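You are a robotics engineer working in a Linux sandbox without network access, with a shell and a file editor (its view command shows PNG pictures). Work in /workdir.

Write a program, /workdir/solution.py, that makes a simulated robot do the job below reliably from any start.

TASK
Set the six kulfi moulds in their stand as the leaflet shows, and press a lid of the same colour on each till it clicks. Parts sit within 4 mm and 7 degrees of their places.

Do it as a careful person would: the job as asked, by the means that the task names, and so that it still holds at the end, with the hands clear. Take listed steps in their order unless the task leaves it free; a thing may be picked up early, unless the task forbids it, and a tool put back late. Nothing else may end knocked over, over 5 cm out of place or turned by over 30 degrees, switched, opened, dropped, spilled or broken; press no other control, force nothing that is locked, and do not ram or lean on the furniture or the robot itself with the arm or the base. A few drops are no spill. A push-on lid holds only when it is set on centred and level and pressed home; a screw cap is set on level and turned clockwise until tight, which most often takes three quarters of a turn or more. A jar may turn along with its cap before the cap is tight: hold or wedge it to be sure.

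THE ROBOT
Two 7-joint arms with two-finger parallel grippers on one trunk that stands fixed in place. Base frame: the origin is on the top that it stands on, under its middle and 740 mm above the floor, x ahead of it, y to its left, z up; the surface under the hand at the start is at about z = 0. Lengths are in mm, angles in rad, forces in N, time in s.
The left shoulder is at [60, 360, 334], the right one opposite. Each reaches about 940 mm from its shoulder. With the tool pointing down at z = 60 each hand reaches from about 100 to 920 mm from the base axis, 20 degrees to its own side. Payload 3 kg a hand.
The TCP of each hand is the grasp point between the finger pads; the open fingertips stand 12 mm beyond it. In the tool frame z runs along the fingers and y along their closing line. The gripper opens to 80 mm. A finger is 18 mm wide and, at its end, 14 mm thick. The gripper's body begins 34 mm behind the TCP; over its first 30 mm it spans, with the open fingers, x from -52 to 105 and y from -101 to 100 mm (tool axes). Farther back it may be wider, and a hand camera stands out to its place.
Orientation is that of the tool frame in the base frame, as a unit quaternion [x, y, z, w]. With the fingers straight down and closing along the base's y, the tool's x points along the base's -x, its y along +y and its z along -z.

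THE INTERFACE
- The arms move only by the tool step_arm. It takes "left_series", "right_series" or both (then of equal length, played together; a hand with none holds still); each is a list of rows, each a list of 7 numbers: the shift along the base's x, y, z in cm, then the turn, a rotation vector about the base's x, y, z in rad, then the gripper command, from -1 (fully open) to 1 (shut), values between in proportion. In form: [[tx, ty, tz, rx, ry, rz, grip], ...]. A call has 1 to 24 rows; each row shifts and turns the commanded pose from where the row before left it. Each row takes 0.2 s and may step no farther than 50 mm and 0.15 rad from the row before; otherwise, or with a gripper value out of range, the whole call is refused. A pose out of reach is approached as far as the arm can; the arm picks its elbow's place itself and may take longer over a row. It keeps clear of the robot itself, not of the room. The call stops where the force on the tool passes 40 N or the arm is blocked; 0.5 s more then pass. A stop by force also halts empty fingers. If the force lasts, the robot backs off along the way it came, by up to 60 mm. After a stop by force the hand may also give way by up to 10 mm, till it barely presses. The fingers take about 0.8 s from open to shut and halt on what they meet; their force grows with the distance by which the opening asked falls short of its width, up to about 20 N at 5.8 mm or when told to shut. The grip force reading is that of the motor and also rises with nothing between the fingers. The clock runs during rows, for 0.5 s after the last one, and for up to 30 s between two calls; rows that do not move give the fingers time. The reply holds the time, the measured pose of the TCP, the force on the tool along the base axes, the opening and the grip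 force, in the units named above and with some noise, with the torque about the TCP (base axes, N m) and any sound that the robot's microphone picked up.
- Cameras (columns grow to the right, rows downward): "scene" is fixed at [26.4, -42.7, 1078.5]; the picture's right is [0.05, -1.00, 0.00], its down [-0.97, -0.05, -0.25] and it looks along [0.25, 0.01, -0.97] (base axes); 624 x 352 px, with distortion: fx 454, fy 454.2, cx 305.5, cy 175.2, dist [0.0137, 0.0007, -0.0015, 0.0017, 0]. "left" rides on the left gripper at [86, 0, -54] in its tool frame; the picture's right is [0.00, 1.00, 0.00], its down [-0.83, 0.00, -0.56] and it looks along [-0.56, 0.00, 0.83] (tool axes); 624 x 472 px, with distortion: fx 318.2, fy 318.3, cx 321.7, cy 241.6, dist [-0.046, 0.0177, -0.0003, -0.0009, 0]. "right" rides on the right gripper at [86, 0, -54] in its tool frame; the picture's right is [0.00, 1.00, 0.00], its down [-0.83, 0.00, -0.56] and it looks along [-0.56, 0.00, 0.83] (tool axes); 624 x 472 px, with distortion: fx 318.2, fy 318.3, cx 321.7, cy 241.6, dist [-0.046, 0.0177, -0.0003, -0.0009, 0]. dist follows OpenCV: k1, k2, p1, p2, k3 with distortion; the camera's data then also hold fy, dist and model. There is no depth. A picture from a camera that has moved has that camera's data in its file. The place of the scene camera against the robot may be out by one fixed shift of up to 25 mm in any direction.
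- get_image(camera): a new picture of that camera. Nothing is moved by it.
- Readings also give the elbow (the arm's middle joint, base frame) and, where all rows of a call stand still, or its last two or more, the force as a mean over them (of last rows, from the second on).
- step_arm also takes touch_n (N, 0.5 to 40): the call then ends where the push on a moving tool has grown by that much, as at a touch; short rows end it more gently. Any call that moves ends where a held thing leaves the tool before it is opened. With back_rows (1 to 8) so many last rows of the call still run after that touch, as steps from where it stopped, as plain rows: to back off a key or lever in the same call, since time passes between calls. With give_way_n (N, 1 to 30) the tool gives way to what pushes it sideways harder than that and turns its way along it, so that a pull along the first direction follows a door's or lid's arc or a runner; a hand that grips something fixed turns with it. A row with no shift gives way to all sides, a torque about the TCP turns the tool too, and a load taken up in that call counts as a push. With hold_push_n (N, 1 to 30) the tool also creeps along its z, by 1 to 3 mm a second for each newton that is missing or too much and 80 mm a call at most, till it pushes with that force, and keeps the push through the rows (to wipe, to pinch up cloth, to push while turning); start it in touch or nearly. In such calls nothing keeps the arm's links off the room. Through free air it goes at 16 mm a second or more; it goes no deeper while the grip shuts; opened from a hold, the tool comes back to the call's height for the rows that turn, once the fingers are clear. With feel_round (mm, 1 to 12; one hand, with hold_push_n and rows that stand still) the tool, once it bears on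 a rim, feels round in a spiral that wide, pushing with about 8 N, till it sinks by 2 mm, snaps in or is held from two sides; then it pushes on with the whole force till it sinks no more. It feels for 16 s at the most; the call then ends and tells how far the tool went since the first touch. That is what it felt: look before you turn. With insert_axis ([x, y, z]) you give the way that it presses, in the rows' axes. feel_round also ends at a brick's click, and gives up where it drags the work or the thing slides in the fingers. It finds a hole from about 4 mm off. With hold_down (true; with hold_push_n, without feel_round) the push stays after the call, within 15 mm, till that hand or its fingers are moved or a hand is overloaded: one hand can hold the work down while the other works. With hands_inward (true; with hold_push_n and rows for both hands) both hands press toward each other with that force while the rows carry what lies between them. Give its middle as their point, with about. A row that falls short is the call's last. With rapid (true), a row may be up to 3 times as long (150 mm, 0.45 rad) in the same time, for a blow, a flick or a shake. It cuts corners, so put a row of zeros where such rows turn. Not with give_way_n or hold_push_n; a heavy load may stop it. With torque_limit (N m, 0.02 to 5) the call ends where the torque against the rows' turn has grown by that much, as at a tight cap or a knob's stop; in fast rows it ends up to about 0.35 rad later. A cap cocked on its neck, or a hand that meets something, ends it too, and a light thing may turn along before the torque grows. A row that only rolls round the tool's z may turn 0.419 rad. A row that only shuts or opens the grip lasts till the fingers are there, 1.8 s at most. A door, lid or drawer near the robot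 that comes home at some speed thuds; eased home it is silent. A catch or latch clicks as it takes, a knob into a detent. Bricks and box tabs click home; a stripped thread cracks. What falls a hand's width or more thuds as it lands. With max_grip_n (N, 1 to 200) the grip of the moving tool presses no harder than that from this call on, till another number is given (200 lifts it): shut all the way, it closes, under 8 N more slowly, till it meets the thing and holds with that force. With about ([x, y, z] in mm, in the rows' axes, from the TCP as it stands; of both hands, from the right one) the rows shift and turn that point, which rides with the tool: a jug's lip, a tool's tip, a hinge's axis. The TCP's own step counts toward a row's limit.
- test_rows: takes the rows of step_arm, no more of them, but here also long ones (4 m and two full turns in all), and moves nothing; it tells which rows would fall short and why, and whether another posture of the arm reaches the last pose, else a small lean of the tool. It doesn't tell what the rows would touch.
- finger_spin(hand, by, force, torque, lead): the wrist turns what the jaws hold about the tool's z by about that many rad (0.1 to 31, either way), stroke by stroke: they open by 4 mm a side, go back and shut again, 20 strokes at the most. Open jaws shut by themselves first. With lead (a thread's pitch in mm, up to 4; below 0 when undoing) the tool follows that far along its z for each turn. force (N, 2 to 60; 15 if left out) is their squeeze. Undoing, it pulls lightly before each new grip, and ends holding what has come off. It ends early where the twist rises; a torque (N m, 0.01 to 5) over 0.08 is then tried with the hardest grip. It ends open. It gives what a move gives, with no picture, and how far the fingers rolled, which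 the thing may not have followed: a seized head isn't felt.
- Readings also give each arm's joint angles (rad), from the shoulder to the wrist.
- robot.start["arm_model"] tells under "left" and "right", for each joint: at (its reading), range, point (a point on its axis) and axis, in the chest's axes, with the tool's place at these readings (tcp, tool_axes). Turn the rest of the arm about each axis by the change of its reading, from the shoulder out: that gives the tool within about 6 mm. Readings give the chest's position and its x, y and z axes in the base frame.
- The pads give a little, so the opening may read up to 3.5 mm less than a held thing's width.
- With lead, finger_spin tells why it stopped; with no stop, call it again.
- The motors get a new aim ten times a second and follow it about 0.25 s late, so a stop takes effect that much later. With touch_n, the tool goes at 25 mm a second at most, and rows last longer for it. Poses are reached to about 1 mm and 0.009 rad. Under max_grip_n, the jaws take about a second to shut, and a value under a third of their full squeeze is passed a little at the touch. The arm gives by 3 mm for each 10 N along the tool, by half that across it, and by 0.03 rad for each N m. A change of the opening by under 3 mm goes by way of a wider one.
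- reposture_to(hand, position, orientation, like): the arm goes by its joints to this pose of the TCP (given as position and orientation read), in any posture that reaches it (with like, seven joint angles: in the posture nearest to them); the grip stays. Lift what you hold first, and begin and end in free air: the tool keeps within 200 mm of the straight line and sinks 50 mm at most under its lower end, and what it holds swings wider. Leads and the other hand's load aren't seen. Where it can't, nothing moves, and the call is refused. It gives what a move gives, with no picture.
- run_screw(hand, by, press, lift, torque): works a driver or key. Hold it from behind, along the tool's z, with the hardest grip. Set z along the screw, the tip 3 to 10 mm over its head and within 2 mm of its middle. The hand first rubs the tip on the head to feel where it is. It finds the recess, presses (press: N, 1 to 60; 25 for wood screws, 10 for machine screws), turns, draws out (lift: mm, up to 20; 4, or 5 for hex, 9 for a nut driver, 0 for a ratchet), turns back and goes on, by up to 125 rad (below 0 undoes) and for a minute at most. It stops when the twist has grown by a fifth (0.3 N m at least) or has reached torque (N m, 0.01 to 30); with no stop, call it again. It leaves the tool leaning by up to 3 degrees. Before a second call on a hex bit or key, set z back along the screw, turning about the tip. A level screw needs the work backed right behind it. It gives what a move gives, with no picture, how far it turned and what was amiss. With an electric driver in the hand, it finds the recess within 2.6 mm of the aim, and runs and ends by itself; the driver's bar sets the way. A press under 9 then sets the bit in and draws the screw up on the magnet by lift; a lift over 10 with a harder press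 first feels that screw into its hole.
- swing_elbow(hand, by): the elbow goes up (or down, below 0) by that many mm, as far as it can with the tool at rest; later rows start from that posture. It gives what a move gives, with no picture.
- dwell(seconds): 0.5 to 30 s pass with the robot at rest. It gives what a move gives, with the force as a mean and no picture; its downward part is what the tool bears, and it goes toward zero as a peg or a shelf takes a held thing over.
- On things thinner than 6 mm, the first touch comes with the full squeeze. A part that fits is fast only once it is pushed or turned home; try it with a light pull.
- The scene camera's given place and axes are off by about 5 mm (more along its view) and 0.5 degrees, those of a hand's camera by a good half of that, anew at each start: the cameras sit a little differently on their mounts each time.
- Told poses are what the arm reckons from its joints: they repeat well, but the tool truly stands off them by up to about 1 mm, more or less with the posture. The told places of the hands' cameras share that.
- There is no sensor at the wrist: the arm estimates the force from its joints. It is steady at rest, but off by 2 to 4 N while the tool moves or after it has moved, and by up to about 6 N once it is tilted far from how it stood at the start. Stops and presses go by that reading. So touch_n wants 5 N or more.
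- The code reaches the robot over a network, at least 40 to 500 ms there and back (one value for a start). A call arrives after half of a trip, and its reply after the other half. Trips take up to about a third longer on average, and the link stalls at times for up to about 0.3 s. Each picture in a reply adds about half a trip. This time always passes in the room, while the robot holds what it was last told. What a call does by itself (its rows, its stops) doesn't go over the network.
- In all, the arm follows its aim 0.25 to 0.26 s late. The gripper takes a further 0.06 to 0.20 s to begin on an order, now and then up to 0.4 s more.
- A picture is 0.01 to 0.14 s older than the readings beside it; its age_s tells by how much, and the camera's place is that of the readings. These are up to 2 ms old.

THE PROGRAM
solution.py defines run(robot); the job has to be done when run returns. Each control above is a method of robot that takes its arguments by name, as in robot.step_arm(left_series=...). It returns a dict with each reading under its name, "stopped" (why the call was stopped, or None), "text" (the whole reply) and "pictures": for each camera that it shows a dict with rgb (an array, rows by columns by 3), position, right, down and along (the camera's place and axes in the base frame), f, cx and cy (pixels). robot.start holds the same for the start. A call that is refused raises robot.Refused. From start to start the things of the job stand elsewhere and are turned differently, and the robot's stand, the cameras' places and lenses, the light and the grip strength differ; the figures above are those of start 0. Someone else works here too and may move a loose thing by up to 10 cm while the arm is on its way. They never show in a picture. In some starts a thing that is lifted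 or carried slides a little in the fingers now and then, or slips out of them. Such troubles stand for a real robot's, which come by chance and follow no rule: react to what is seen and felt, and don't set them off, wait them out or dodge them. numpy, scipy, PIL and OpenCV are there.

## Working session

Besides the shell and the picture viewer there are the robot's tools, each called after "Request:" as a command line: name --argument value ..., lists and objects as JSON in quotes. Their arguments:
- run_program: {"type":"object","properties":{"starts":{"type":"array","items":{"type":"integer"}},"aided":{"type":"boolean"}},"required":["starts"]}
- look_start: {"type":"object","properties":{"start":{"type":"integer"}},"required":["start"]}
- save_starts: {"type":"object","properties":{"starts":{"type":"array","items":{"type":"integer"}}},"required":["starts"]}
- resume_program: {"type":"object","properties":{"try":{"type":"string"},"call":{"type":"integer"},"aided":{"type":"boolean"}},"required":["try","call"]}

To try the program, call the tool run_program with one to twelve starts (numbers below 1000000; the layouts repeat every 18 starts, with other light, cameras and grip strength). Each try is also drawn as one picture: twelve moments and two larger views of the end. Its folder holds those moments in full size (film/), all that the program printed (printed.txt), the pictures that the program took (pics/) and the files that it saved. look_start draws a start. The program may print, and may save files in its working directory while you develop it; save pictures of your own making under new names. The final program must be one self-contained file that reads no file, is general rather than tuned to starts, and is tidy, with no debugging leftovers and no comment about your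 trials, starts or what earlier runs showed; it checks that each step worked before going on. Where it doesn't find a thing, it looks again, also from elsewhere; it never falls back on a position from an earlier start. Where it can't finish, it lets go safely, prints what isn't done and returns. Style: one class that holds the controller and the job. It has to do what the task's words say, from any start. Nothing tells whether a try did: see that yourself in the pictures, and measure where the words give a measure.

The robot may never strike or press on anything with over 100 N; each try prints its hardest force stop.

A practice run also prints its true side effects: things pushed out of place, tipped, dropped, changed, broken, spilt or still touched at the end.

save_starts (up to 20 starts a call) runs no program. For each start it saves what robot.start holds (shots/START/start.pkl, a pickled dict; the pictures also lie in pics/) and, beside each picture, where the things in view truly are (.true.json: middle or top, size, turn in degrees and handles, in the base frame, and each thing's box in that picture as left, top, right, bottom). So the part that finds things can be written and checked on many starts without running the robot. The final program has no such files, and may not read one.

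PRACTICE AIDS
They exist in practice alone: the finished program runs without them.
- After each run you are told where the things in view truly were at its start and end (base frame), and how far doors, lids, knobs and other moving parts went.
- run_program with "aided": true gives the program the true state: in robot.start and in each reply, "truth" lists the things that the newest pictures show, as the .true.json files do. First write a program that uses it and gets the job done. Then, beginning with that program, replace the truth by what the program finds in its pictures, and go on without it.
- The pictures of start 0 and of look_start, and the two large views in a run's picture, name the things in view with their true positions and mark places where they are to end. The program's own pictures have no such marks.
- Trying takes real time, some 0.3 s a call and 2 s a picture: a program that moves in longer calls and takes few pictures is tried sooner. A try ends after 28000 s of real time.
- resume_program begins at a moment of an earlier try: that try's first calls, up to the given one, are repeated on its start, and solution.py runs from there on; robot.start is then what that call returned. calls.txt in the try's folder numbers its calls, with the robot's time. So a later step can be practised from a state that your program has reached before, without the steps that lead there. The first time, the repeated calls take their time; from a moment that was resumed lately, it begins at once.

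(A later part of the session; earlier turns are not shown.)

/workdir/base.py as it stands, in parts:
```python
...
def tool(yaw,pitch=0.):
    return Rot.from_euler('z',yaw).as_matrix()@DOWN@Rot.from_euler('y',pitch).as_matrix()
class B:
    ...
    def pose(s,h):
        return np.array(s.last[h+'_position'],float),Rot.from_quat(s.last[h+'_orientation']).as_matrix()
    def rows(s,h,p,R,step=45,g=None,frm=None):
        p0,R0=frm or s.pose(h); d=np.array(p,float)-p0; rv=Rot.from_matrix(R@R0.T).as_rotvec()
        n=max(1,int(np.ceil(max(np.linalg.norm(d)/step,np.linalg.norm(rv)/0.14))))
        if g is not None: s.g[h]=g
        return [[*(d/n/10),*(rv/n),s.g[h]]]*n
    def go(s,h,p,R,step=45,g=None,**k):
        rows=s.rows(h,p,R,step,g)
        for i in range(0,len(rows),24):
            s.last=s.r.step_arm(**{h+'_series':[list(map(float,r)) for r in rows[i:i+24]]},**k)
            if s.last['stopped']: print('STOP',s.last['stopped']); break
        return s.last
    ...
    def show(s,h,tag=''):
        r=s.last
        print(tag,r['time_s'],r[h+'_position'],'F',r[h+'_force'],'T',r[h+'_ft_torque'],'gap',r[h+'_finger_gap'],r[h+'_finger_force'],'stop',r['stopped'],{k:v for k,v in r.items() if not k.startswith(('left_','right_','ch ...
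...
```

View /workdir/v/a.png

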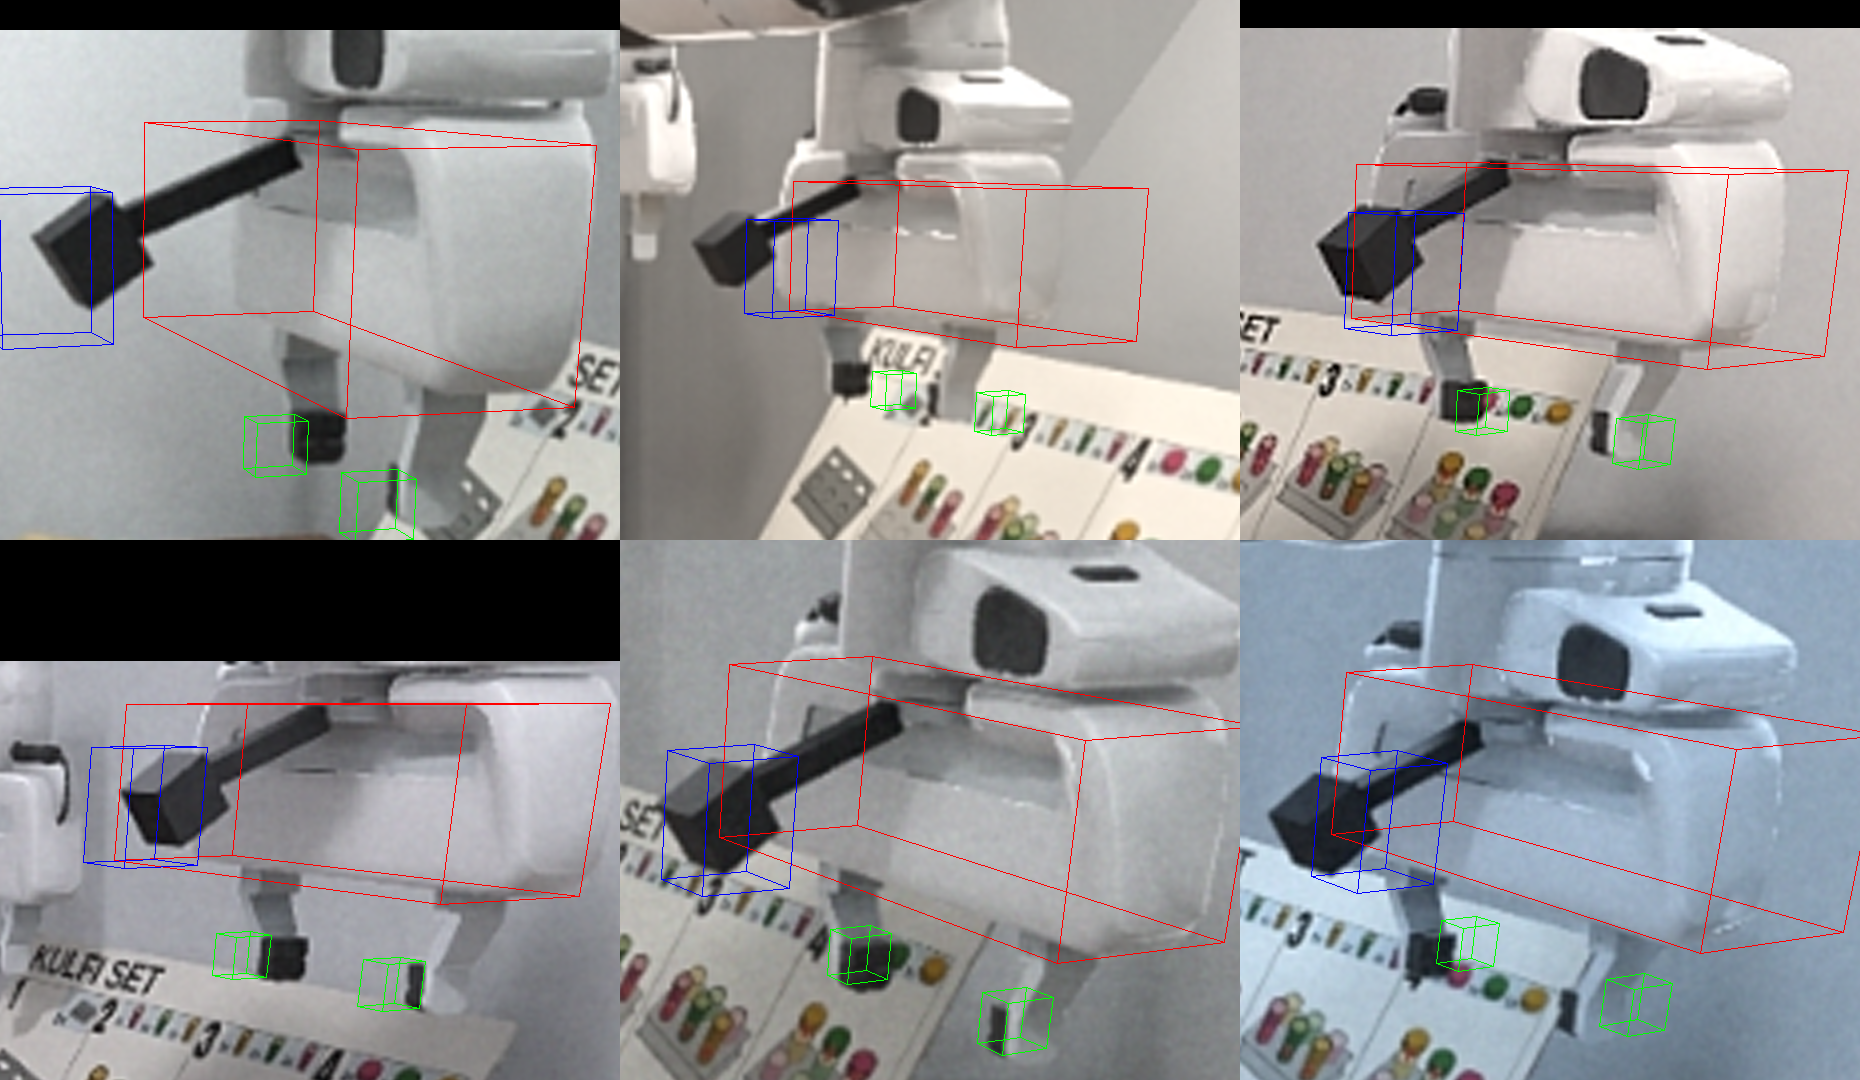

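```bash
cd /workdir; cat >> base.py <<'E'
    def both(s,L,Rr):
        a=s.rows('left',*L); c=s.rows('right',*Rr); n=max(len(a),len(c))
        f=lambda r:[[float(x)*len(r)/n for x in r[0][:6]]+[r[0][6]]]*n
        s.last=s.r.step_arm(left_series=f(a),right_series=f(c))
        if s.last['stopped']: print('STOP',s.last['stopped'])
E
cat base.py > solution.py; cat >> solution.py <<'E'
def run(robot):
    b=B(robot); D={}
    def pic(h,n):
        r=robot.get_image(camera=h); D[n]=dict(pic=r['pictures'][h],pose=b.pose(h),hand=h,truth=r['truth'],q=b.last[h+'_joint angles'])
    up=lambda h:([*b.pose(h)[0][:2],360],tool(0))
    b.both(up('left'),up('right'))
    b.both(([480,300,350],tool(0,.25)),([480,-300,350],tool(0,.25))); pic('left','L0'); pic('right','R0')
    b.both(([400,330,350],tool(0,.6)),([400,-330,350],tool(0,.6))); pic('left','L1'); pic('right','R1')
    for h,s in (('left',1),('right',-1)):
        b.go(h,[450,40*s,350],tool(0,.15)); pic(h,h[0].upper()+'2')
        b.go(h,[400,40*s,350],tool(0,.6)); pic(h,h[0].upper()+'3')
        st=[t for d in D.values() for t in d['truth'] if t['name']=='kulfi stand'][-1]['centre']
        az=np.arctan2(st[1]-360*s,st[0]-60)
        for k,psi in enumerate((1.5,0,-1.5)):
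            if k==0: b.go(h,[st[0],st[1],300],tool(az+s*psi))
            b.go(h,[st[0],st[1],190],tool(az+s*psi)); pic(h,h[0].upper()+f'c{k}')
        b.go(h,[st[0],st[1],330],tool(az))
        b.go(h,[420,420*s,350],tool(0,.3))
    pickle.dump(D,open('survey.pkl','wb'))
E
```

```text
(no output)
```

Request:
run_program --starts '[0,1,2,3,4,5,6,7,8]' --aided true

```text
start 0: the program ran to its end; ended at 58 s after 33 calls; force stops 0; side effects: none; picture: runs/005_start0/film.png
truly, at the start (base frame, mm): kulfi stand middle [319.0, 2.0, 23.0], turned 47.0 degrees; yellow kulfi mould middle [318.0, 275.0, 43.0], turned 90.0 degrees; green kulfi mould middle [342.0, 342.0, 43.0], turned 140.0 degrees; pink kulfi mould middle [319.0, 196.0, 43.0], turned 90.0 degrees; pink kulfi mould middle [401.0, 275.0, 43.0], turned 90.0 degrees; green kulfi mould middle [221.0, 291.0, 39.0], turned 15.0 degrees; yellow kulfi mould middle [501.0, 396.0, 39.0], turned 105.0 degrees; yellow mould lid middle [571.0, -349.0, 8.0], turned -152.0 degrees; green mould lid middle [535.0, -271.0, 8.0], turned -93.0 degrees; pink mould lid middle [241.0, -303.0, 8.0], turned -11.0 degrees; pink mould lid middle [364.0, -434.0, 8.0], turned 90.0 degrees; green mould lid middle [365.0, -253.0, 12.0], turned -84.0 degrees; yellow mould lid middle [211.0, -183.0, 8.0], turned -158.0 degrees; kulfi leaflet middle [615.0, -3.0, 133.0], turned -102.0 degrees; small black tray middle [360.0, 275.0, 7.0], turned -90.0 degrees; stone mortar middle [700.0, -440.0, 45.0], turned -90.0 degrees
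truly, at the end (base frame, mm): kulfi stand middle [319.0, 2.0, 23.0], turned 47.0 degrees; yellow kulfi mould middle [318.0, 275.0, 43.0], turned 90.0 degrees; green kulfi mould middle [342.0, 342.0, 43.0], turned 140.0 degrees; pink kulfi mould middle [319.0, 196.0, 43.0], turned 90.0 degrees; pink kulfi mould middle [401.0, 275.0, 43.0], turned 90.0 degrees; green kulfi mould middle [221.0, 291.0, 39.0], turned 15.0 degrees; yellow kulfi mould middle [501.0, 396.0, 39.0], turned 105.0 degrees; yellow mould lid middle [571.0, -349.0, 8.0], turned -152.0 degrees; green mould lid middle [535.0, -271.0, 8.0], turned -93.0 degrees; pink mould lid middle [241.0, -303.0, 8.0], turned -11.0 degrees; pink mould lid middle [364.0, -434.0, 8.0], turned 90.0 degrees; green mould lid middle [365.0, -253.0, 12.0], turned -84.0 degrees; yellow mould lid middle [211.0, -183.0, 8.0], turned -158.0 degrees; teal t-shirt middle [370.0, -568.0, 32.0], its own corners (two of the hem, then the upper outer ends) [[365.0, -489.0, 1.0], [373.0, -561.0, 1.0], [271.0, -617.0, 1.0], [447.0, -513.0, 1.0]], the middle of its top edge [347.0, -652.0, 5.0], 20% lying open; yellow dishcloth middle [490.0, 556.0, 18.0], its own corners [[447.0, 566.0, 6.0], [489.0, 481.0, 1.0], [544.0, 589.0, 6.0], [499.0, 669.0, 2.0]], 25% lying open; red checked cloth middle [301.0, 570.0, 24.0], its own corners [[383.0, 573.0, 1.0], [331.0, 473.0, 1.0], [215.0, 457.0, 18.0], [347.0, 616.0, 1.0]], 21% lying open

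start 1: the program ran to its end; ended at 54 s after 33 calls; force stops 0; side effects: none; picture: runs/005_start1/film.png
truly, at the start (base frame, mm): kulfi stand middle [389.0, 16.0, 23.0], turned -91.0 degrees; yellow kulfi mould middle [215.0, 383.0, 39.0], turned -100.0 degrees; green kulfi mould middle [370.0, 325.0, 43.0], turned 19.0 degrees; pink kulfi mould middle [211.0, 99.0, 39.0], turned 57.0 degrees; pink kulfi mould middle [216.0, 246.0, 39.0], turned 11.0 degrees; green kulfi mould middle [405.0, 219.0, 43.0], turned -54.0 degrees; yellow kulfi mould middle [501.0, 288.0, 39.0], turned 1.0 degrees; yellow mould lid middle [402.0, -357.0, 12.0], turned 90.0 degrees; green mould lid middle [225.0, -312.0, 8.0], turned -80.0 degrees; pink mould lid middle [213.0, -102.0, 8.0], turned -23.0 degrees; pink mould lid middle [575.0, -278.0, 8.0], turned 108.0 degrees; green mould lid middle [382.0, -254.0, 12.0], turned 157.0 degrees; yellow mould lid middle [222.0, -185.0, 8.0], turned 162.0 degrees; kulfi leaflet middle [583.0, 28.0, 133.0], turned -88.0 degrees; yellow dishcloth middle [490.0, 556.0, 18.0], its own corners [[447.0, 566.0, 6.0], [490.0, 481.0, 1.0], [544.0, 589.0, 6.0], [499.0, 669.0, 2.0]], 25% lying open; small black tray middle [360.0, 275.0, 7.0], turned -90.0 degrees
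truly, at the end (base frame, mm): kulfi stand middle [389.0, 16.0, 23.0], turned -91.0 degrees; yellow kulfi mould middle [215.0, 383.0, 39.0], turned -100.0 degrees; green kulfi mould middle [370.0, 325.0, 43.0], turned 19.0 degrees; pink kulfi mould middle [211.0, 99.0, 39.0], turned 57.0 degrees; pink kulfi mould middle [216.0, 246.0, 39.0], turned 11.0 degrees; green kulfi mould middle [405.0, 219.0, 43.0], turned -54.0 degrees; yellow kulfi mould middle [501.0, 288.0, 39.0], turned 1.0 degrees; yellow mould lid middle [402.0, -357.0, 12.0], turned 90.0 degrees; green mould lid middle [225.0, -312.0, 8.0], turned -80.0 degrees; pink mould lid middle [213.0, -102.0, 8.0], turned -23.0 degrees; pink mould lid middle [575.0, -278.0, 8.0], turned 108.0 degrees; green mould lid middle [382.0, -254.0, 12.0], turned 157.0 degrees; yellow mould lid middle [222.0, -185.0, 8.0], turned 162.0 degrees; teal t-shirt middle [369.0, -568.0, 32.0], its own corners (two of the hem, then the upper outer ends) [[365.0, -489.0, 1.0], [373.0, -561.0, 1.0], [271.0, -617.0, 1.0], [446.0, -513.0, 1.0]], the middle of its top edge [347.0, -652.0, 5.0], 20% lying open; yellow dishcloth middle [490.0, 556.0, 18.0], its own corners [[447.0, 566.0, 6.0], [490.0, 481.0, 1.0], [544.0, 589.0, 6.0], [499.0, 669.0, 2.0]], 25% lying open; red checked cloth middle [302.0, 570.0, 24.0], its own corners [[383.0, 573.0, 1.0], [331.0, 473.0, 1.0], [215.0, 457.0, 18.0], [347.0, 616.0, 1.0]], 21% lying open

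start 2: the program ran to its end; ended at 52 s after 33 calls; force stops 0; side effects: none; picture: runs/005_start2/film.png
truly, at the start (base frame, mm): kulfi stand middle [365.0, -44.0, 23.0], turned -85.0 degrees; yellow kulfi mould middle [388.0, 252.0, 43.0], turned -127.0 degrees; green kulfi mould middle [498.0, 334.0, 39.0], turned 55.0 degrees; pink kulfi mould middle [204.0, 5.0, 39.0], turned -76.0 degrees; pink kulfi mould middle [320.0, 146.0, 43.0], turned -89.0 degrees; green kulfi mould middle [499.0, 207.0, 39.0], turned 88.0 degrees; yellow kulfi mould middle [318.0, 304.0, 43.0], turned 90.0 degrees; yellow mould lid middle [388.0, -420.0, 12.0], turned 14.0 degrees; green mould lid middle [311.0, -378.0, 12.0], turned 75.0 degrees; pink mould lid middle [521.0, -314.0, 8.0], turned 168.0 degrees; pink mould lid middle [409.0, -228.0, 12.0], turned 107.0 degrees; green mould lid middle [212.0, -354.0, 8.0], turned 166.0 degrees; yellow mould lid middle [195.0, -139.0, 8.0], turned 8.0 degrees; kulfi leaflet middle [652.0, -40.0, 133.0], turned -93.0 degrees; small grey tray middle [360.0, -325.0, 7.0], turned -90.0 degrees; stone mortar middle [700.0, -490.0, 45.0], turned -90.0 degrees
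truly, at the end (base frame, mm): kulfi stand middle [365.0, -44.0, 23.0], turned -85.0 degrees; yellow kulfi mould middle [388.0, 252.0, 43.0], turned -127.0 degrees; green kulfi mould middle [498.0, 334.0, 39.0], turned 55.0 degrees; pink kulfi mould middle [204.0, 5.0, 39.0], turned -76.0 degrees; pink kulfi mould middle [320.0, 146.0, 43.0], turned -89.0 degrees; green kulfi mould middle [499.0, 207.0, 39.0], turned 88.0 degrees; yellow kulfi mould middle [318.0, 304.0, 43.0], turned 90.0 degrees; yellow mould lid middle [388.0, -420.0, 12.0], turned 14.0 degrees; green mould lid middle [311.0, -378.0, 12.0], turned 75.0 degrees; pink mould lid middle [521.0, -314.0, 8.0], turned 168.0 degrees; pink mould lid middle [409.0, -228.0, 12.0], turned 107.0 degrees; green mould lid middle [212.0, -354.0, 8.0], turned 166.0 degrees; yellow mould lid middle [195.0, -139.0, 8.0], turned 8.0 degrees; yellow dishcloth middle [490.0, 506.0, 18.0], its own corners [[447.0, 516.0, 6.0], [490.0, 431.0, 1.0], [544.0, 539.0, 6.0], [499.0, 619.0, 2.0]], 25% lying open; red checked cloth middle [301.0, 520.0, 24.0], its own corners [[383.0, 523.0, 1.0], [331.0, 423.0, 1.0], [215.0, 407.0, 18.0], [347.0, 566.0, 1.0]], 21% lying open; small grey tray middle [360.0, -325.0, 7.0], turned -90.0 degrees

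start 3: the program ran to its end; ended at 49 s after 33 calls; force stops 0; side effects: none; picture: runs/005_start3/film.png
truly, at the start (base frame, mm): kulfi stand middle [262.0, -57.0, 23.0], turned -1.0 degrees; yellow kulfi mould middle [214.0, 106.0, 39.0], turned -36.0 degrees; green kulfi mould middle [504.0, 336.0, 39.0], turned 63.0 degrees; pink kulfi mould middle [322.0, 131.0, 43.0], turned 90.0 degrees; pink kulfi mould middle [383.0, 249.0, 43.0], turned 14.0 degrees; green kulfi mould middle [401.0, 154.0, 43.0], turned 99.0 degrees; yellow kulfi mould middle [230.0, 238.0, 39.0], turned 27.0 degrees; yellow mould lid middle [481.0, -406.0, 8.0], turned -121.0 degrees; green mould lid middle [436.0, -126.0, 8.0], turned 86.0 degrees; pink mould lid middle [412.0, -323.0, 12.0], turned 162.0 degrees; pink mould lid middle [441.0, -35.0, 8.0], turned 134.0 degrees; green mould lid middle [222.0, -326.0, 8.0], turned -112.0 degrees; yellow mould lid middle [379.0, -399.0, 12.0], turned -84.0 degrees; kulfi leaflet middle [641.0, -98.0, 133.0], turned -84.0 degrees; small grey tray middle [360.0, -325.0, 7.0], turned -90.0 degrees; teal t-shirt middle [369.0, -618.0, 32.0], its own corners (two of the hem, then the upper outer ends) [[365.0, -539.0, 1.0], [373.0, -611.0, 1.0], [271.0, -667.0, 1.0], [446.0, -563.0, 1.0]], the middle of its top edge [347.0, -702.0, 5.0], 20% lying open
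truly, at the end (base frame, mm): kulfi stand middle [262.0, -57.0, 23.0], turned -1.0 degrees; yellow kulfi mould middle [214.0, 106.0, 39.0], turned -36.0 degrees; green kulfi mould middle [504.0, 336.0, 39.0], turned 63.0 degrees; pink kulfi mould middle [322.0, 131.0, 43.0], turned 90.0 degrees; pink kulfi mould middle [383.0, 249.0, 43.0], turned 14.0 degrees; green kulfi mould middle [401.0, 154.0, 43.0], turned 99.0 degrees; yellow kulfi mould middle [230.0, 238.0, 39.0], turned 27.0 degrees; yellow mould lid middle [481.0, -406.0, 8.0], turned -121.0 degrees; green mould lid middle [436.0, -126.0, 8.0], turned 86.0 degrees; pink mould lid middle [412.0, -323.0, 12.0], turned 162.0 degrees; pink mould lid middle [441.0, -35.0, 8.0], turned 134.0 degrees; green mould lid middle [222.0, -326.0, 8.0], turned -112.0 degrees; yellow mould lid middle [379.0, -399.0, 12.0], turned -84.0 degrees; yellow dishcloth middle [490.0, 506.0, 18.0], its own corners [[447.0, 516.0, 6.0], [490.0, 431.0, 1.0], [544.0, 539.0, 6.0], [499.0, 619.0, 2.0]], 25% lying open; red checked cloth middle [302.0, 520.0, 24.0], its own corners [[383.0, 523.0, 1.0], [331.0, 423.0, 1.0], [215.0, 407.0, 18.0], [347.0, 566.0, 1.0]], 21% lying open; small grey tray middle [360.0, -325.0, 7.0], turned -90.0 degrees

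start 4: the program ran to its end; ended at 44 s after 33 calls; force stops 0; side effects: none; picture: runs/005_start4/film.png
truly, at the start (base frame, mm): kulfi stand middle [392.0, -102.0, 23.0], turned -87.0 degrees; yellow kulfi mould middle [319.0, 175.0, 43.0], turned 90.0 degrees; green kulfi mould middle [435.0, 364.0, 39.0], turned -179.0 degrees; pink kulfi mould middle [494.0, 287.0, 39.0], turned -7.0 degrees; pink kulfi mould middle [213.0, 134.0, 39.0], turned -90.0 degrees; green kulfi mould middle [408.0, 190.0, 43.0], turned -108.0 degrees; yellow kulfi mould middle [227.0, 288.0, 39.0], turned 7.0 degrees; yellow mould lid middle [582.0, -477.0, 8.0], turned 114.0 degrees; green mould lid middle [361.0, -471.0, 12.0], turned 172.0 degrees; pink mould lid middle [231.0, -251.0, 8.0], turned -39.0 degrees; pink mould lid middle [392.0, -318.0, 12.0], turned 156.0 degrees; green mould lid middle [228.0, -377.0, 8.0], turned 114.0 degrees; yellow mould lid middle [220.0, -96.0, 8.0], turned 23.0 degrees; kulfi leaflet middle [620.0, -142.0, 133.0], turned -94.0 degrees; yellow dishcloth middle [490.0, 456.0, 18.0], its own corners [[447.0, 466.0, 6.0], [490.0, 381.0, 1.0], [544.0, 489.0, 6.0], [499.0, 569.0, 2.0]], 25% lying open; small grey tray middle [360.0, -375.0, 7.0], turned -90.0 degrees
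truly, at the end (base frame, mm): kulfi stand middle [392.0, -102.0, 23.0], turned -87.0 degrees; yellow kulfi mould middle [319.0, 175.0, 43.0], turned 90.0 degrees; green kulfi mould middle [435.0, 364.0, 39.0], turned -179.0 degrees; pink kulfi mould middle [494.0, 287.0, 39.0], turned -7.0 degrees; pink kulfi mould middle [213.0, 134.0, 39.0], turned -90.0 degrees; green kulfi mould middle [408.0, 190.0, 43.0], turned -108.0 degrees; yellow kulfi mould middle [227.0, 288.0, 39.0], turned 7.0 degrees; yellow mould lid middle [582.0, -477.0, 8.0], turned 114.0 degrees; green mould lid middle [361.0, -471.0, 12.0], turned 172.0 degrees; pink mould lid middle [231.0, -251.0, 8.0], turned -39.0 degrees; pink mould lid middle [392.0, -318.0, 12.0], turned 156.0 degrees; green mould lid middle [228.0, -377.0, 8.0], turned 114.0 degrees; yellow mould lid middle [220.0, -96.0, 8.0], turned 23.0 degrees; yellow dishcloth middle [490.0, 456.0, 18.0], its own corners [[447.0, 466.0, 6.0], [490.0, 381.0, 1.0], [544.0, 489.0, 6.0], [499.0, 569.0, 2.0]], 25% lying open; red checked cloth middle [301.0, 470.0, 24.0], its own corners [[383.0, 473.0, 1.0], [331.0, 373.0, 1.0], [215.0, 357.0, 18.0], [347.0, 516.0, 1.0]], 21% lying open; small grey tray middle [360.0, -375.0, 7.0], turned -90.0 degrees

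start 5: the program ran to its end; ended at 42 s after 33 calls; force stops 0; side effects: none; picture: runs/005_start5/film.png
truly, at the start (base frame, mm): kulfi stand middle [374.0, -117.0, 23.0], turned -87.0 degrees; yellow kulfi mould middle [247.0, -14.0, 39.0], turned 155.0 degrees; green kulfi mould middle [388.0, 154.0, 43.0], turned -136.0 degrees; pink kulfi mould middle [213.0, 104.0, 39.0], turned -12.0 degrees; pink kulfi mould middle [503.0, 236.0, 39.0], turned -109.0 degrees; green kulfi mould middle [222.0, 195.0, 39.0], turned -24.0 degrees; yellow kulfi mould middle [319.0, 254.0, 43.0], turned 90.0 degrees; yellow mould lid middle [419.0, -312.0, 12.0], turned -180.0 degrees; green mould lid middle [212.0, -226.0, 8.0], turned -162.0 degrees; pink mould lid middle [588.0, -435.0, 8.0], turned 73.0 degrees; pink mould lid middle [213.0, -512.0, 8.0], turned 156.0 degrees; green mould lid middle [215.0, -319.0, 8.0], turned 103.0 degrees; yellow mould lid middle [312.0, -423.0, 12.0], turned -105.0 degrees; kulfi leaflet middle [635.0, -88.0, 133.0], turned -84.0 degrees; small grey tray middle [360.0, -375.0, 7.0], turned -90.0 degrees; stone mortar middle [700.0, -540.0, 45.0], turned -90.0 degrees
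truly, at the end (base frame, mm): kulfi stand middle [374.0, -117.0, 23.0], turned -87.0 degrees; yellow kulfi mould middle [247.0, -14.0, 39.0], turned 155.0 degrees; green kulfi mould middle [388.0, 154.0, 43.0], turned -136.0 degrees; pink kulfi mould middle [213.0, 104.0, 39.0], turned -12.0 degrees; pink kulfi mould middle [503.0, 236.0, 39.0], turned -109.0 degrees; green kulfi mould middle [222.0, 195.0, 39.0], turned -24.0 degrees; yellow kulfi mould middle [319.0, 254.0, 43.0], turned 90.0 degrees; yellow mould lid middle [419.0, -312.0, 12.0], turned -180.0 degrees; green mould lid middle [212.0, -226.0, 8.0], turned -162.0 degrees; pink mould lid middle [588.0, -435.0, 8.0], turned 73.0 degrees; pink mould lid middle [213.0, -512.0, 8.0], turned 156.0 degrees; green mould lid middle [215.0, -319.0, 8.0], turned 103.0 degrees; yellow mould lid middle [312.0, -423.0, 12.0], turned -105.0 degrees; yellow dishcloth middle [490.0, 456.0, 18.0], its own corners [[447.0, 466.0, 6.0], [490.0, 381.0, 1.0], [544.0, 489.0, 6.0], [499.0, 569.0, 2.0]], 25% lying open; red checked cloth middle [301.0, 470.0, 24.0], its own corners [[383.0, 473.0, 1.0], [331.0, 373.0, 1.0], [215.0, 357.0, 18.0], [347.0, 516.0, 1.0]], 21% lying open; small grey tray middle [360.0, -375.0, 7.0], turned -90.0 degrees

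start 6: the program ran to its end; ended at 46 s after 33 calls; force stops 0; side effects: none; picture: runs/005_start6/film.png
truly, at the start (base frame, mm): kulfi stand middle [360.0, -100.0, 23.0], turned -90.0 degrees; yellow kulfi mould middle [388.0, 183.0, 43.0], turned 138.0 degrees; green kulfi mould middle [327.0, 259.0, 43.0], turned 38.0 degrees; pink kulfi mould middle [198.0, -89.0, 39.0], turned 22.0 degrees; pink kulfi mould middle [498.0, 231.0, 39.0], turned -33.0 degrees; green kulfi mould middle [320.0, 153.0, 43.0], turned -90.0 degrees; yellow kulfi mould middle [225.0, 274.0, 39.0], turned 151.0 degrees; yellow mould lid middle [225.0, -403.0, 8.0], turned 25.0 degrees; green mould lid middle [491.0, -369.0, 8.0], turned -70.0 degrees; pink mould lid middle [221.0, -201.0, 8.0], turned 20.0 degrees; pink mould lid middle [403.0, -384.0, 12.0], turned -87.0 degrees; green mould lid middle [376.0, -303.0, 12.0], turned -56.0 degrees; yellow mould lid middle [225.0, -316.0, 8.0], turned 41.0 degrees; kulfi leaflet middle [646.0, -159.0, 133.0], turned -92.0 degrees; small grey tray middle [371.0, -383.0, 7.0], turned -90.0 degrees; lid middle [690.0, -690.0, 126.0], turned -90.0 degrees
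truly, at the end (base frame, mm): kulfi stand middle [360.0, -100.0, 23.0], turned -90.0 degrees; yellow kulfi mould middle [388.0, 183.0, 43.0], turned 138.0 degrees; green kulfi mould middle [327.0, 259.0, 43.0], turned 38.0 degrees; pink kulfi mould middle [198.0, -89.0, 39.0], turned 22.0 degrees; pink kulfi mould middle [498.0, 231.0, 39.0], turned -33.0 degrees; green kulfi mould middle [320.0, 153.0, 43.0], turned -90.0 degrees; yellow kulfi mould middle [225.0, 274.0, 39.0], turned 151.0 degrees; yellow mould lid middle [225.0, -403.0, 8.0], turned 25.0 degrees; green mould lid middle [491.0, -369.0, 8.0], turned -70.0 degrees; pink mould lid middle [221.0, -201.0, 8.0], turned 20.0 degrees; pink mould lid middle [403.0, -384.0, 12.0], turned -87.0 degrees; green mould lid middle [376.0, -303.0, 12.0], turned -56.0 degrees; yellow mould lid middle [225.0, -316.0, 8.0], turned 41.0 degrees; yellow dishcloth middle [490.0, 456.0, 18.0], its own corners [[447.0, 466.0, 6.0], [490.0, 381.0, 1.0], [544.0, 489.0, 6.0], [499.0, 569.0, 2.0]], 25% lying open; red checked cloth middle [301.0, 470.0, 24.0], its own corners [[383.0, 473.0, 1.0], [331.0, 373.0, 1.0], [215.0, 357.0, 18.0], [347.0, 516.0, 1.0]], 21% lying open; small grey tray middle [371.0, -383.0, 7.0], turned -90.0 degrees

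start 7: the program ran to its end; ended at 42 s after 33 calls; force stops 0; side effects: none; picture: runs/005_start7/film.png
truly, at the start (base frame, mm): kulfi stand middle [264.0, 11.0, 23.0], turned 172.0 degrees; yellow kulfi mould middle [219.0, 276.0, 39.0], turned 18.0 degrees; green kulfi mould middle [401.0, 354.0, 43.0], turned 90.0 degrees; pink kulfi mould middle [319.0, 196.0, 43.0], turned 90.0 degrees; pink kulfi mould middle [502.0, 335.0, 39.0], turned 71.0 degrees; green kulfi mould middle [451.0, -2.0, 39.0], turned -72.0 degrees; yellow kulfi mould middle [381.0, 269.0, 43.0], turned -112.0 degrees; yellow mould lid middle [354.0, -370.0, 12.0], turned -51.0 degrees; green mould lid middle [216.0, -404.0, 8.0], turned 105.0 degrees; pink mould lid middle [619.0, -237.0, 8.0], turned -99.0 degrees; pink mould lid middle [519.0, -366.0, 8.0], turned 101.0 degrees; green mould lid middle [364.0, -123.0, 8.0], turned -176.0 degrees; yellow mould lid middle [343.0, -280.0, 12.0], turned 117.0 degrees; kulfi leaflet middle [608.0, 43.0, 133.0], turned -89.0 degrees; small grey tray middle [360.0, -275.0, 7.0], turned -90.0 degrees; small black tray middle [360.0, 275.0, 7.0], turned -90.0 degrees
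truly, at the end (base frame, mm): kulfi stand middle [264.0, 11.0, 23.0], turned 172.0 degrees; yellow kulfi mould middle [219.0, 276.0, 39.0], turned 18.0 degrees; green kulfi mould middle [401.0, 354.0, 43.0], turned 90.0 degrees; pink kulfi mould middle [319.0, 196.0, 43.0], turned 90.0 degrees; pink kulfi mould middle [502.0, 335.0, 39.0], turned 71.0 degrees; green kulfi mould middle [451.0, -2.0, 39.0], turned -72.0 degrees; yellow kulfi mould middle [381.0, 269.0, 43.0], turned -112.0 degrees; yellow mould lid middle [354.0, -370.0, 12.0], turned -51.0 degrees; green mould lid middle [216.0, -404.0, 8.0], turned 105.0 degrees; pink mould lid middle [619.0, -237.0, 8.0], turned -99.0 degrees; pink mould lid middle [519.0, -366.0, 8.0], turned 101.0 degrees; green mould lid middle [364.0, -123.0, 8.0], turned -176.0 degrees; yellow mould lid middle [343.0, -280.0, 12.0], turned 117.0 degrees; teal t-shirt middle [370.0, -568.0, 32.0], its own corners (two of the hem, then the upper outer ends) [[365.0, -489.0, 1.0], [373.0, -561.0, 1.0], [271.0, -617.0, 1.0], [447.0, -513.0, 1.0]], the middle of its top edge [347.0, -652.0, 5.0], 20% lying open; yellow dishcloth middle [490.0, 556.0, 18.0], its own corners [[447.0, 566.0, 6.0], [489.0, 481.0, 1.0], [544.0, 589.0, 6.0], [499.0, 669.0, 2.0]], 25% lying open; red checked cloth middle [301.0, 570.0, 24.0], its own corners [[383.0, 573.0, 1.0], [331.0, 473.0, 1.0], [215.0, 457.0, 18.0], [347.0, 616.0, 1.0]], 21% lying open

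start 8: the program ran to its end; ended at 45 s after 33 calls; force stops 0; side effects: none; picture: runs/005_start8/film.png
truly, at the start (base frame, mm): kulfi stand middle [387.0, -6.0, 23.0], turned -84.0 degrees; yellow kulfi mould middle [384.0, 303.0, 43.0], turned 65.0 degrees; green kulfi mould middle [215.0, 133.0, 39.0], turned -41.0 degrees; pink kulfi mould middle [210.0, 15.0, 39.0], turned 105.0 degrees; pink kulfi mould middle [223.0, 391.0, 39.0], turned -109.0 degrees; green kulfi mould middle [358.0, 198.0, 43.0], turned -156.0 degrees; yellow kulfi mould middle [502.0, 399.0, 39.0], turned -43.0 degrees; yellow mould lid middle [519.0, -464.0, 8.0], turned -118.0 degrees; green mould lid middle [362.0, -342.0, 12.0], turned -147.0 degrees; pink mould lid middle [234.0, -253.0, 8.0], turned 166.0 degrees; pink mould lid middle [236.0, -352.0, 8.0], turned 58.0 degrees; green mould lid middle [281.0, -431.0, 8.0], turned 175.0 degrees; yellow mould lid middle [541.0, -318.0, 8.0], turned -127.0 degrees; kulfi leaflet middle [644.0, 44.0, 133.0], turned -87.0 degrees; stone mortar middle [700.0, -440.0, 45.0], turned -90.0 degrees; small grey tray middle [360.0, -275.0, 7.0], turned -90.0 degrees
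truly, at the end (base frame, mm): kulfi stand middle [387.0, -6.0, 23.0], turned -84.0 degrees; yellow kulfi mould middle [384.0, 303.0, 43.0], turned 65.0 degrees; green kulfi mould middle [215.0, 133.0, 39.0], turned -41.0 degrees; pink kulfi mould middle [210.0, 15.0, 39.0], turned 105.0 degrees; pink kulfi mould middle [223.0, 391.0, 39.0], turned -109.0 degrees; green kulfi mould middle [358.0, 198.0, 43.0], turned -156.0 degrees; yellow kulfi mould middle [502.0, 399.0, 39.0], turned -43.0 degrees; yellow mould lid middle [519.0, -464.0, 8.0], turned -118.0 degrees; green mould lid middle [362.0, -342.0, 12.0], turned -147.0 degrees; pink mould lid middle [234.0, -253.0, 8.0], turned 166.0 degrees; pink mould lid middle [236.0, -352.0, 8.0], turned 58.0 degrees; green mould lid middle [281.0, -431.0, 8.0], turned 175.0 degrees; yellow mould lid middle [541.0, -318.0, 8.0], turned -127.0 degrees; teal t-shirt middle [370.0, -568.0, 32.0], its own corners (two of the hem, then the upper outer ends) [[365.0, -489.0, 1.0], [373.0, -561.0, 1.0], [271.0, -617.0, 1.0], [447.0, -513.0, 1.0]], the middle of its top edge [347.0, -652.0, 5.0], 20% lying open; yellow dishcloth middle [490.0, 556.0, 18.0], its own corners [[447.0, 566.0, 6.0], [489.0, 481.0, 1.0], [544.0, 589.0, 6.0], [499.0, 669.0, 2.0]], 25% lying open; red checked cloth middle [301.0, 570.0, 24.0], its own corners [[383.0, 573.0, 1.0], [331.0, 473.0, 1.0], [215.0, 457.0, 18.0], [347.0, 616.0, 1.0]], 21% lying open
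```

```bash
cd /workdir; ls runs
```

```text
002_start3
003_start0
004_start0
005_start0
005_start1
005_start2
005_start3
005_start4
005_start5
005_start6
005_start7
005_start8
```

```bash
cd /workdir; python3 -c "
import pickle,cv2,numpy as np
ims=[]
for i in range(9):
    D=pickle.load(open(f'runs/005_start{i}/survey.pkl','rb'))
    ims.append(np.hstack([cv2.resize(D[k]['pic']['rgb'][::-1,::-1],None,fx=.5,fy=.5,interpolation=cv2.INTER_AREA) for k in ('L1','L0','L3','R2','R0','R1')]))
cv2.imwrite('v/a.png',np.vstack(ims[:7])[...,::-1])
"
```

```text
(no output)
```

View /workdir/v/a.png

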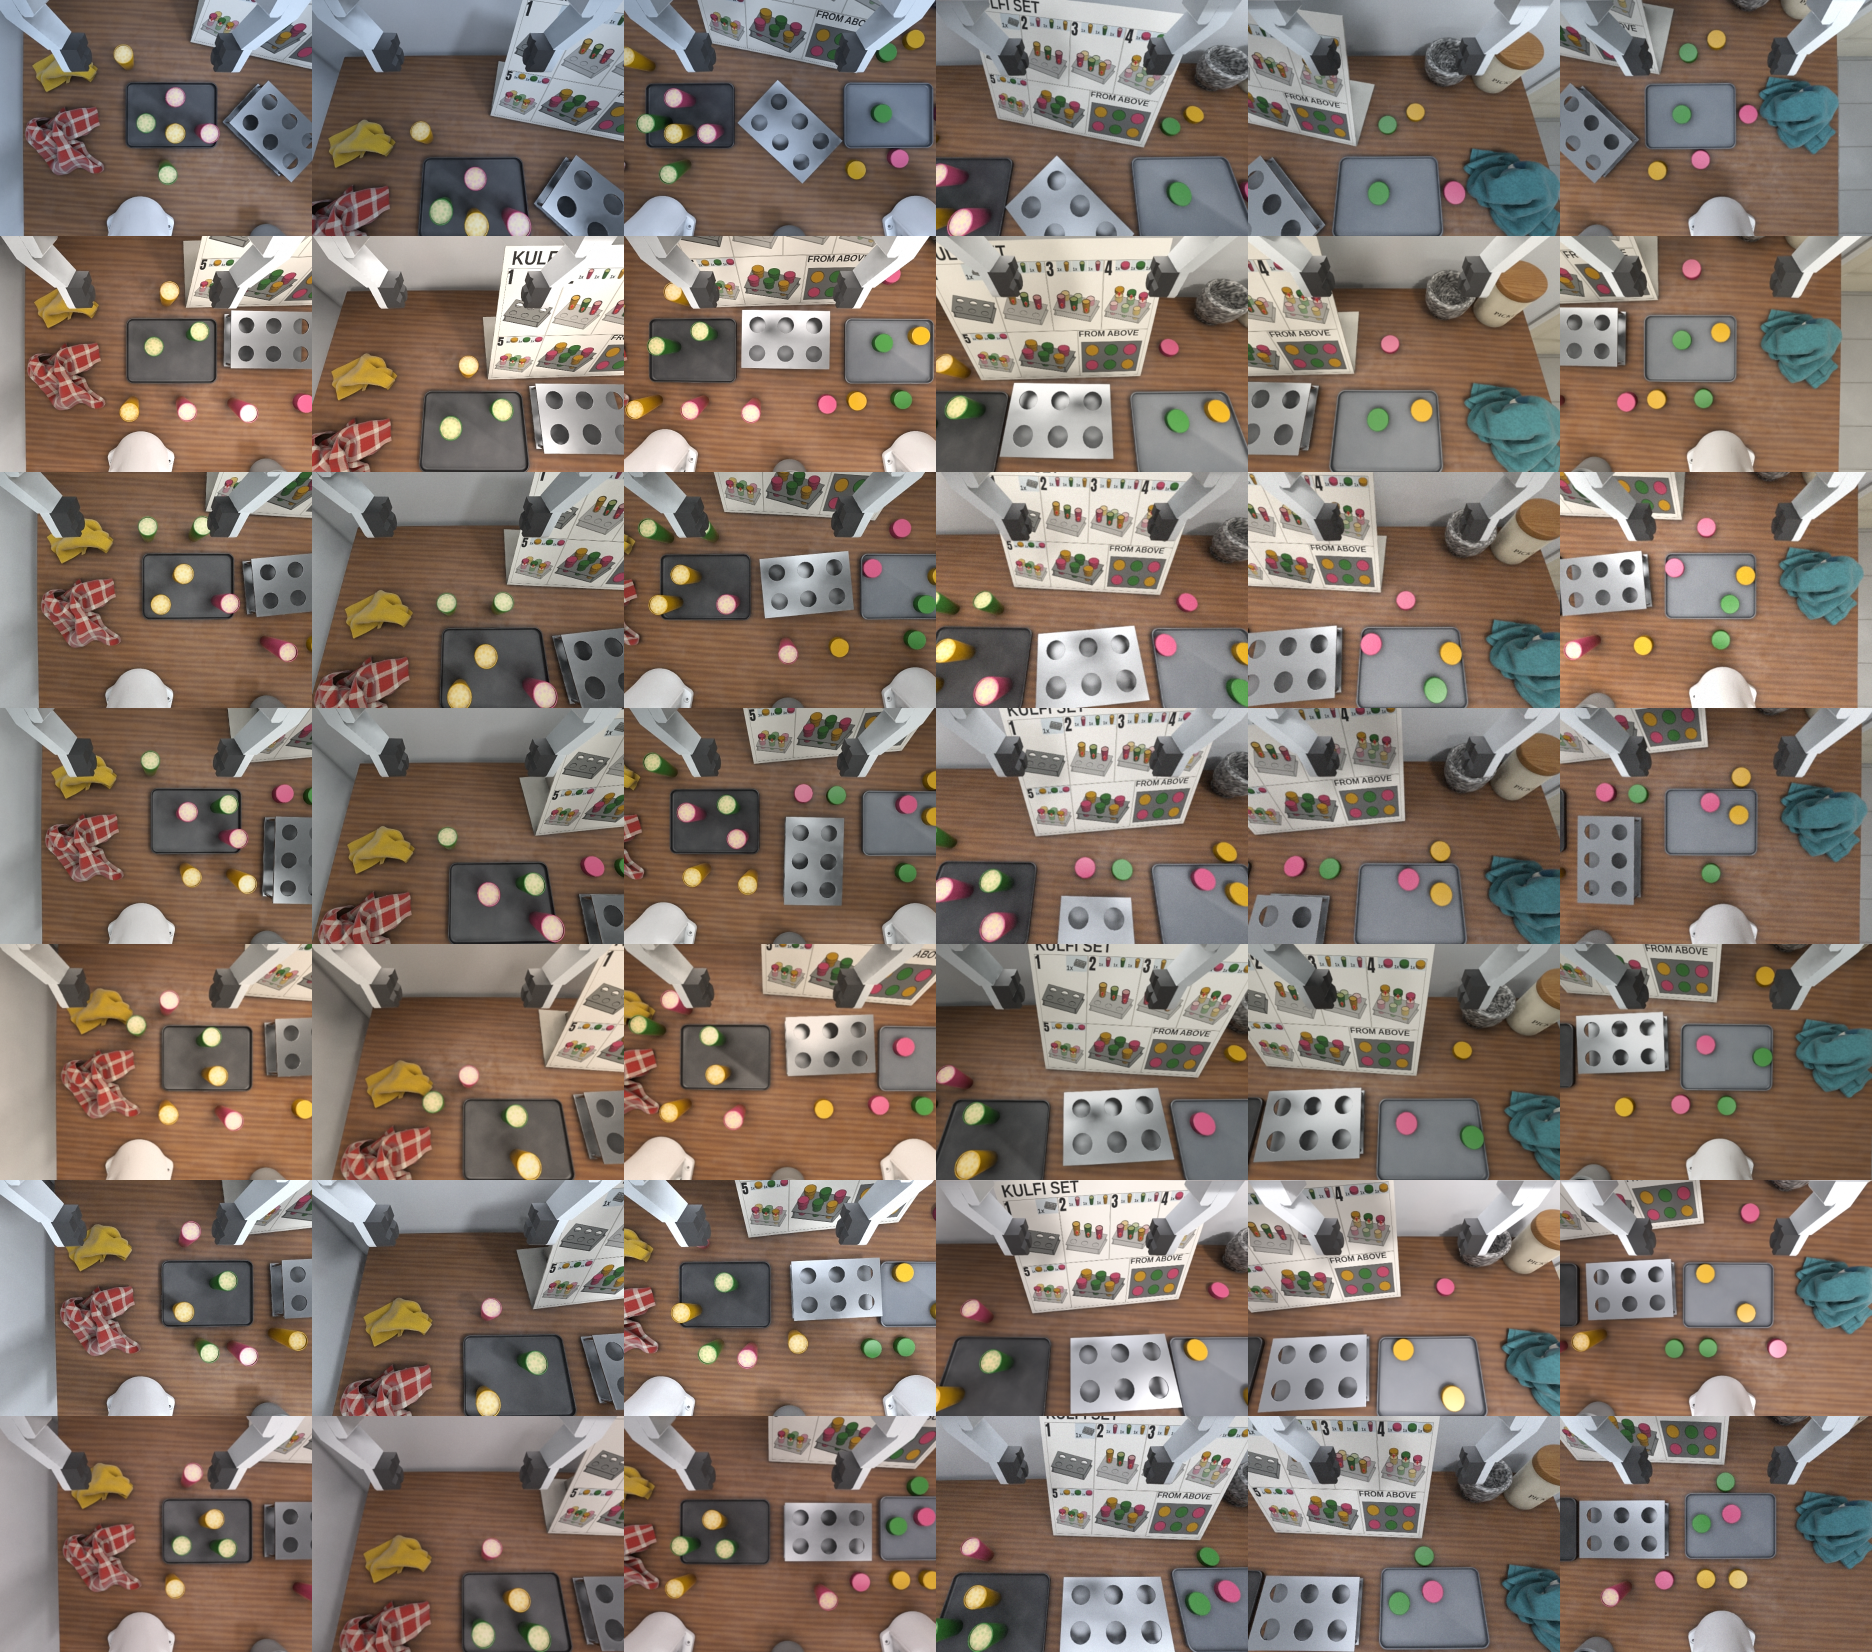

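```bash
cd /workdir; awk '$2>85 && $2<95' runs/004_start0/calls.txt; cat base.py > solution.py; cat >> solution.py <<'E'
def run(robot):
    b=B(robot); h='right'; b.g[h]=1; R=tool(0); c=np.array([394.6,29.9])
    b.show(h,'start')
    def tr():
        r=b.pic(h,'t')
        return [(t['centre'],t['tilt']) for t in r['truth'] if 'mould' in t['name'] and np.hypot(*(np.array(t['centre'][:2])-c))<20]
    for d in [(0,1),(0,-1),(0,2),(0,-2),(0,3),(0,-3),(0,0),(1,0),(-1,0),(1.7,0),(-1.7,0),(2.5,0),(-2.5,0),(3.2,0),(-3.2,0)]:
        p=c+d
        b.go(h,[*p,104],R,step=10); b.go(h,[*p,101.5],R,step=10); p0=b.pose(h)[0]
        b.last=robot.step_arm(right_series=[[0,0,-0.1,0,0,0,1]]*10,touch_n=7)
        print(d,np.round(p0[:2]-c,1),'->',np.round(b.pose(h)[0]-[*c,0],1),b.last['right_force'],bool(b.last['stopped']),b.last.get('heard'),tr())
        b.go(h,[*p,104],R,step=10)
E
```

```text
55 85.5 s step_arm
56 86.1 s get_image
57 89.1 s step_arm
58 90.4 s step_arm
59 91.0 s get_image
60 93.9 s step_arm
61 94.5 s get_image
```

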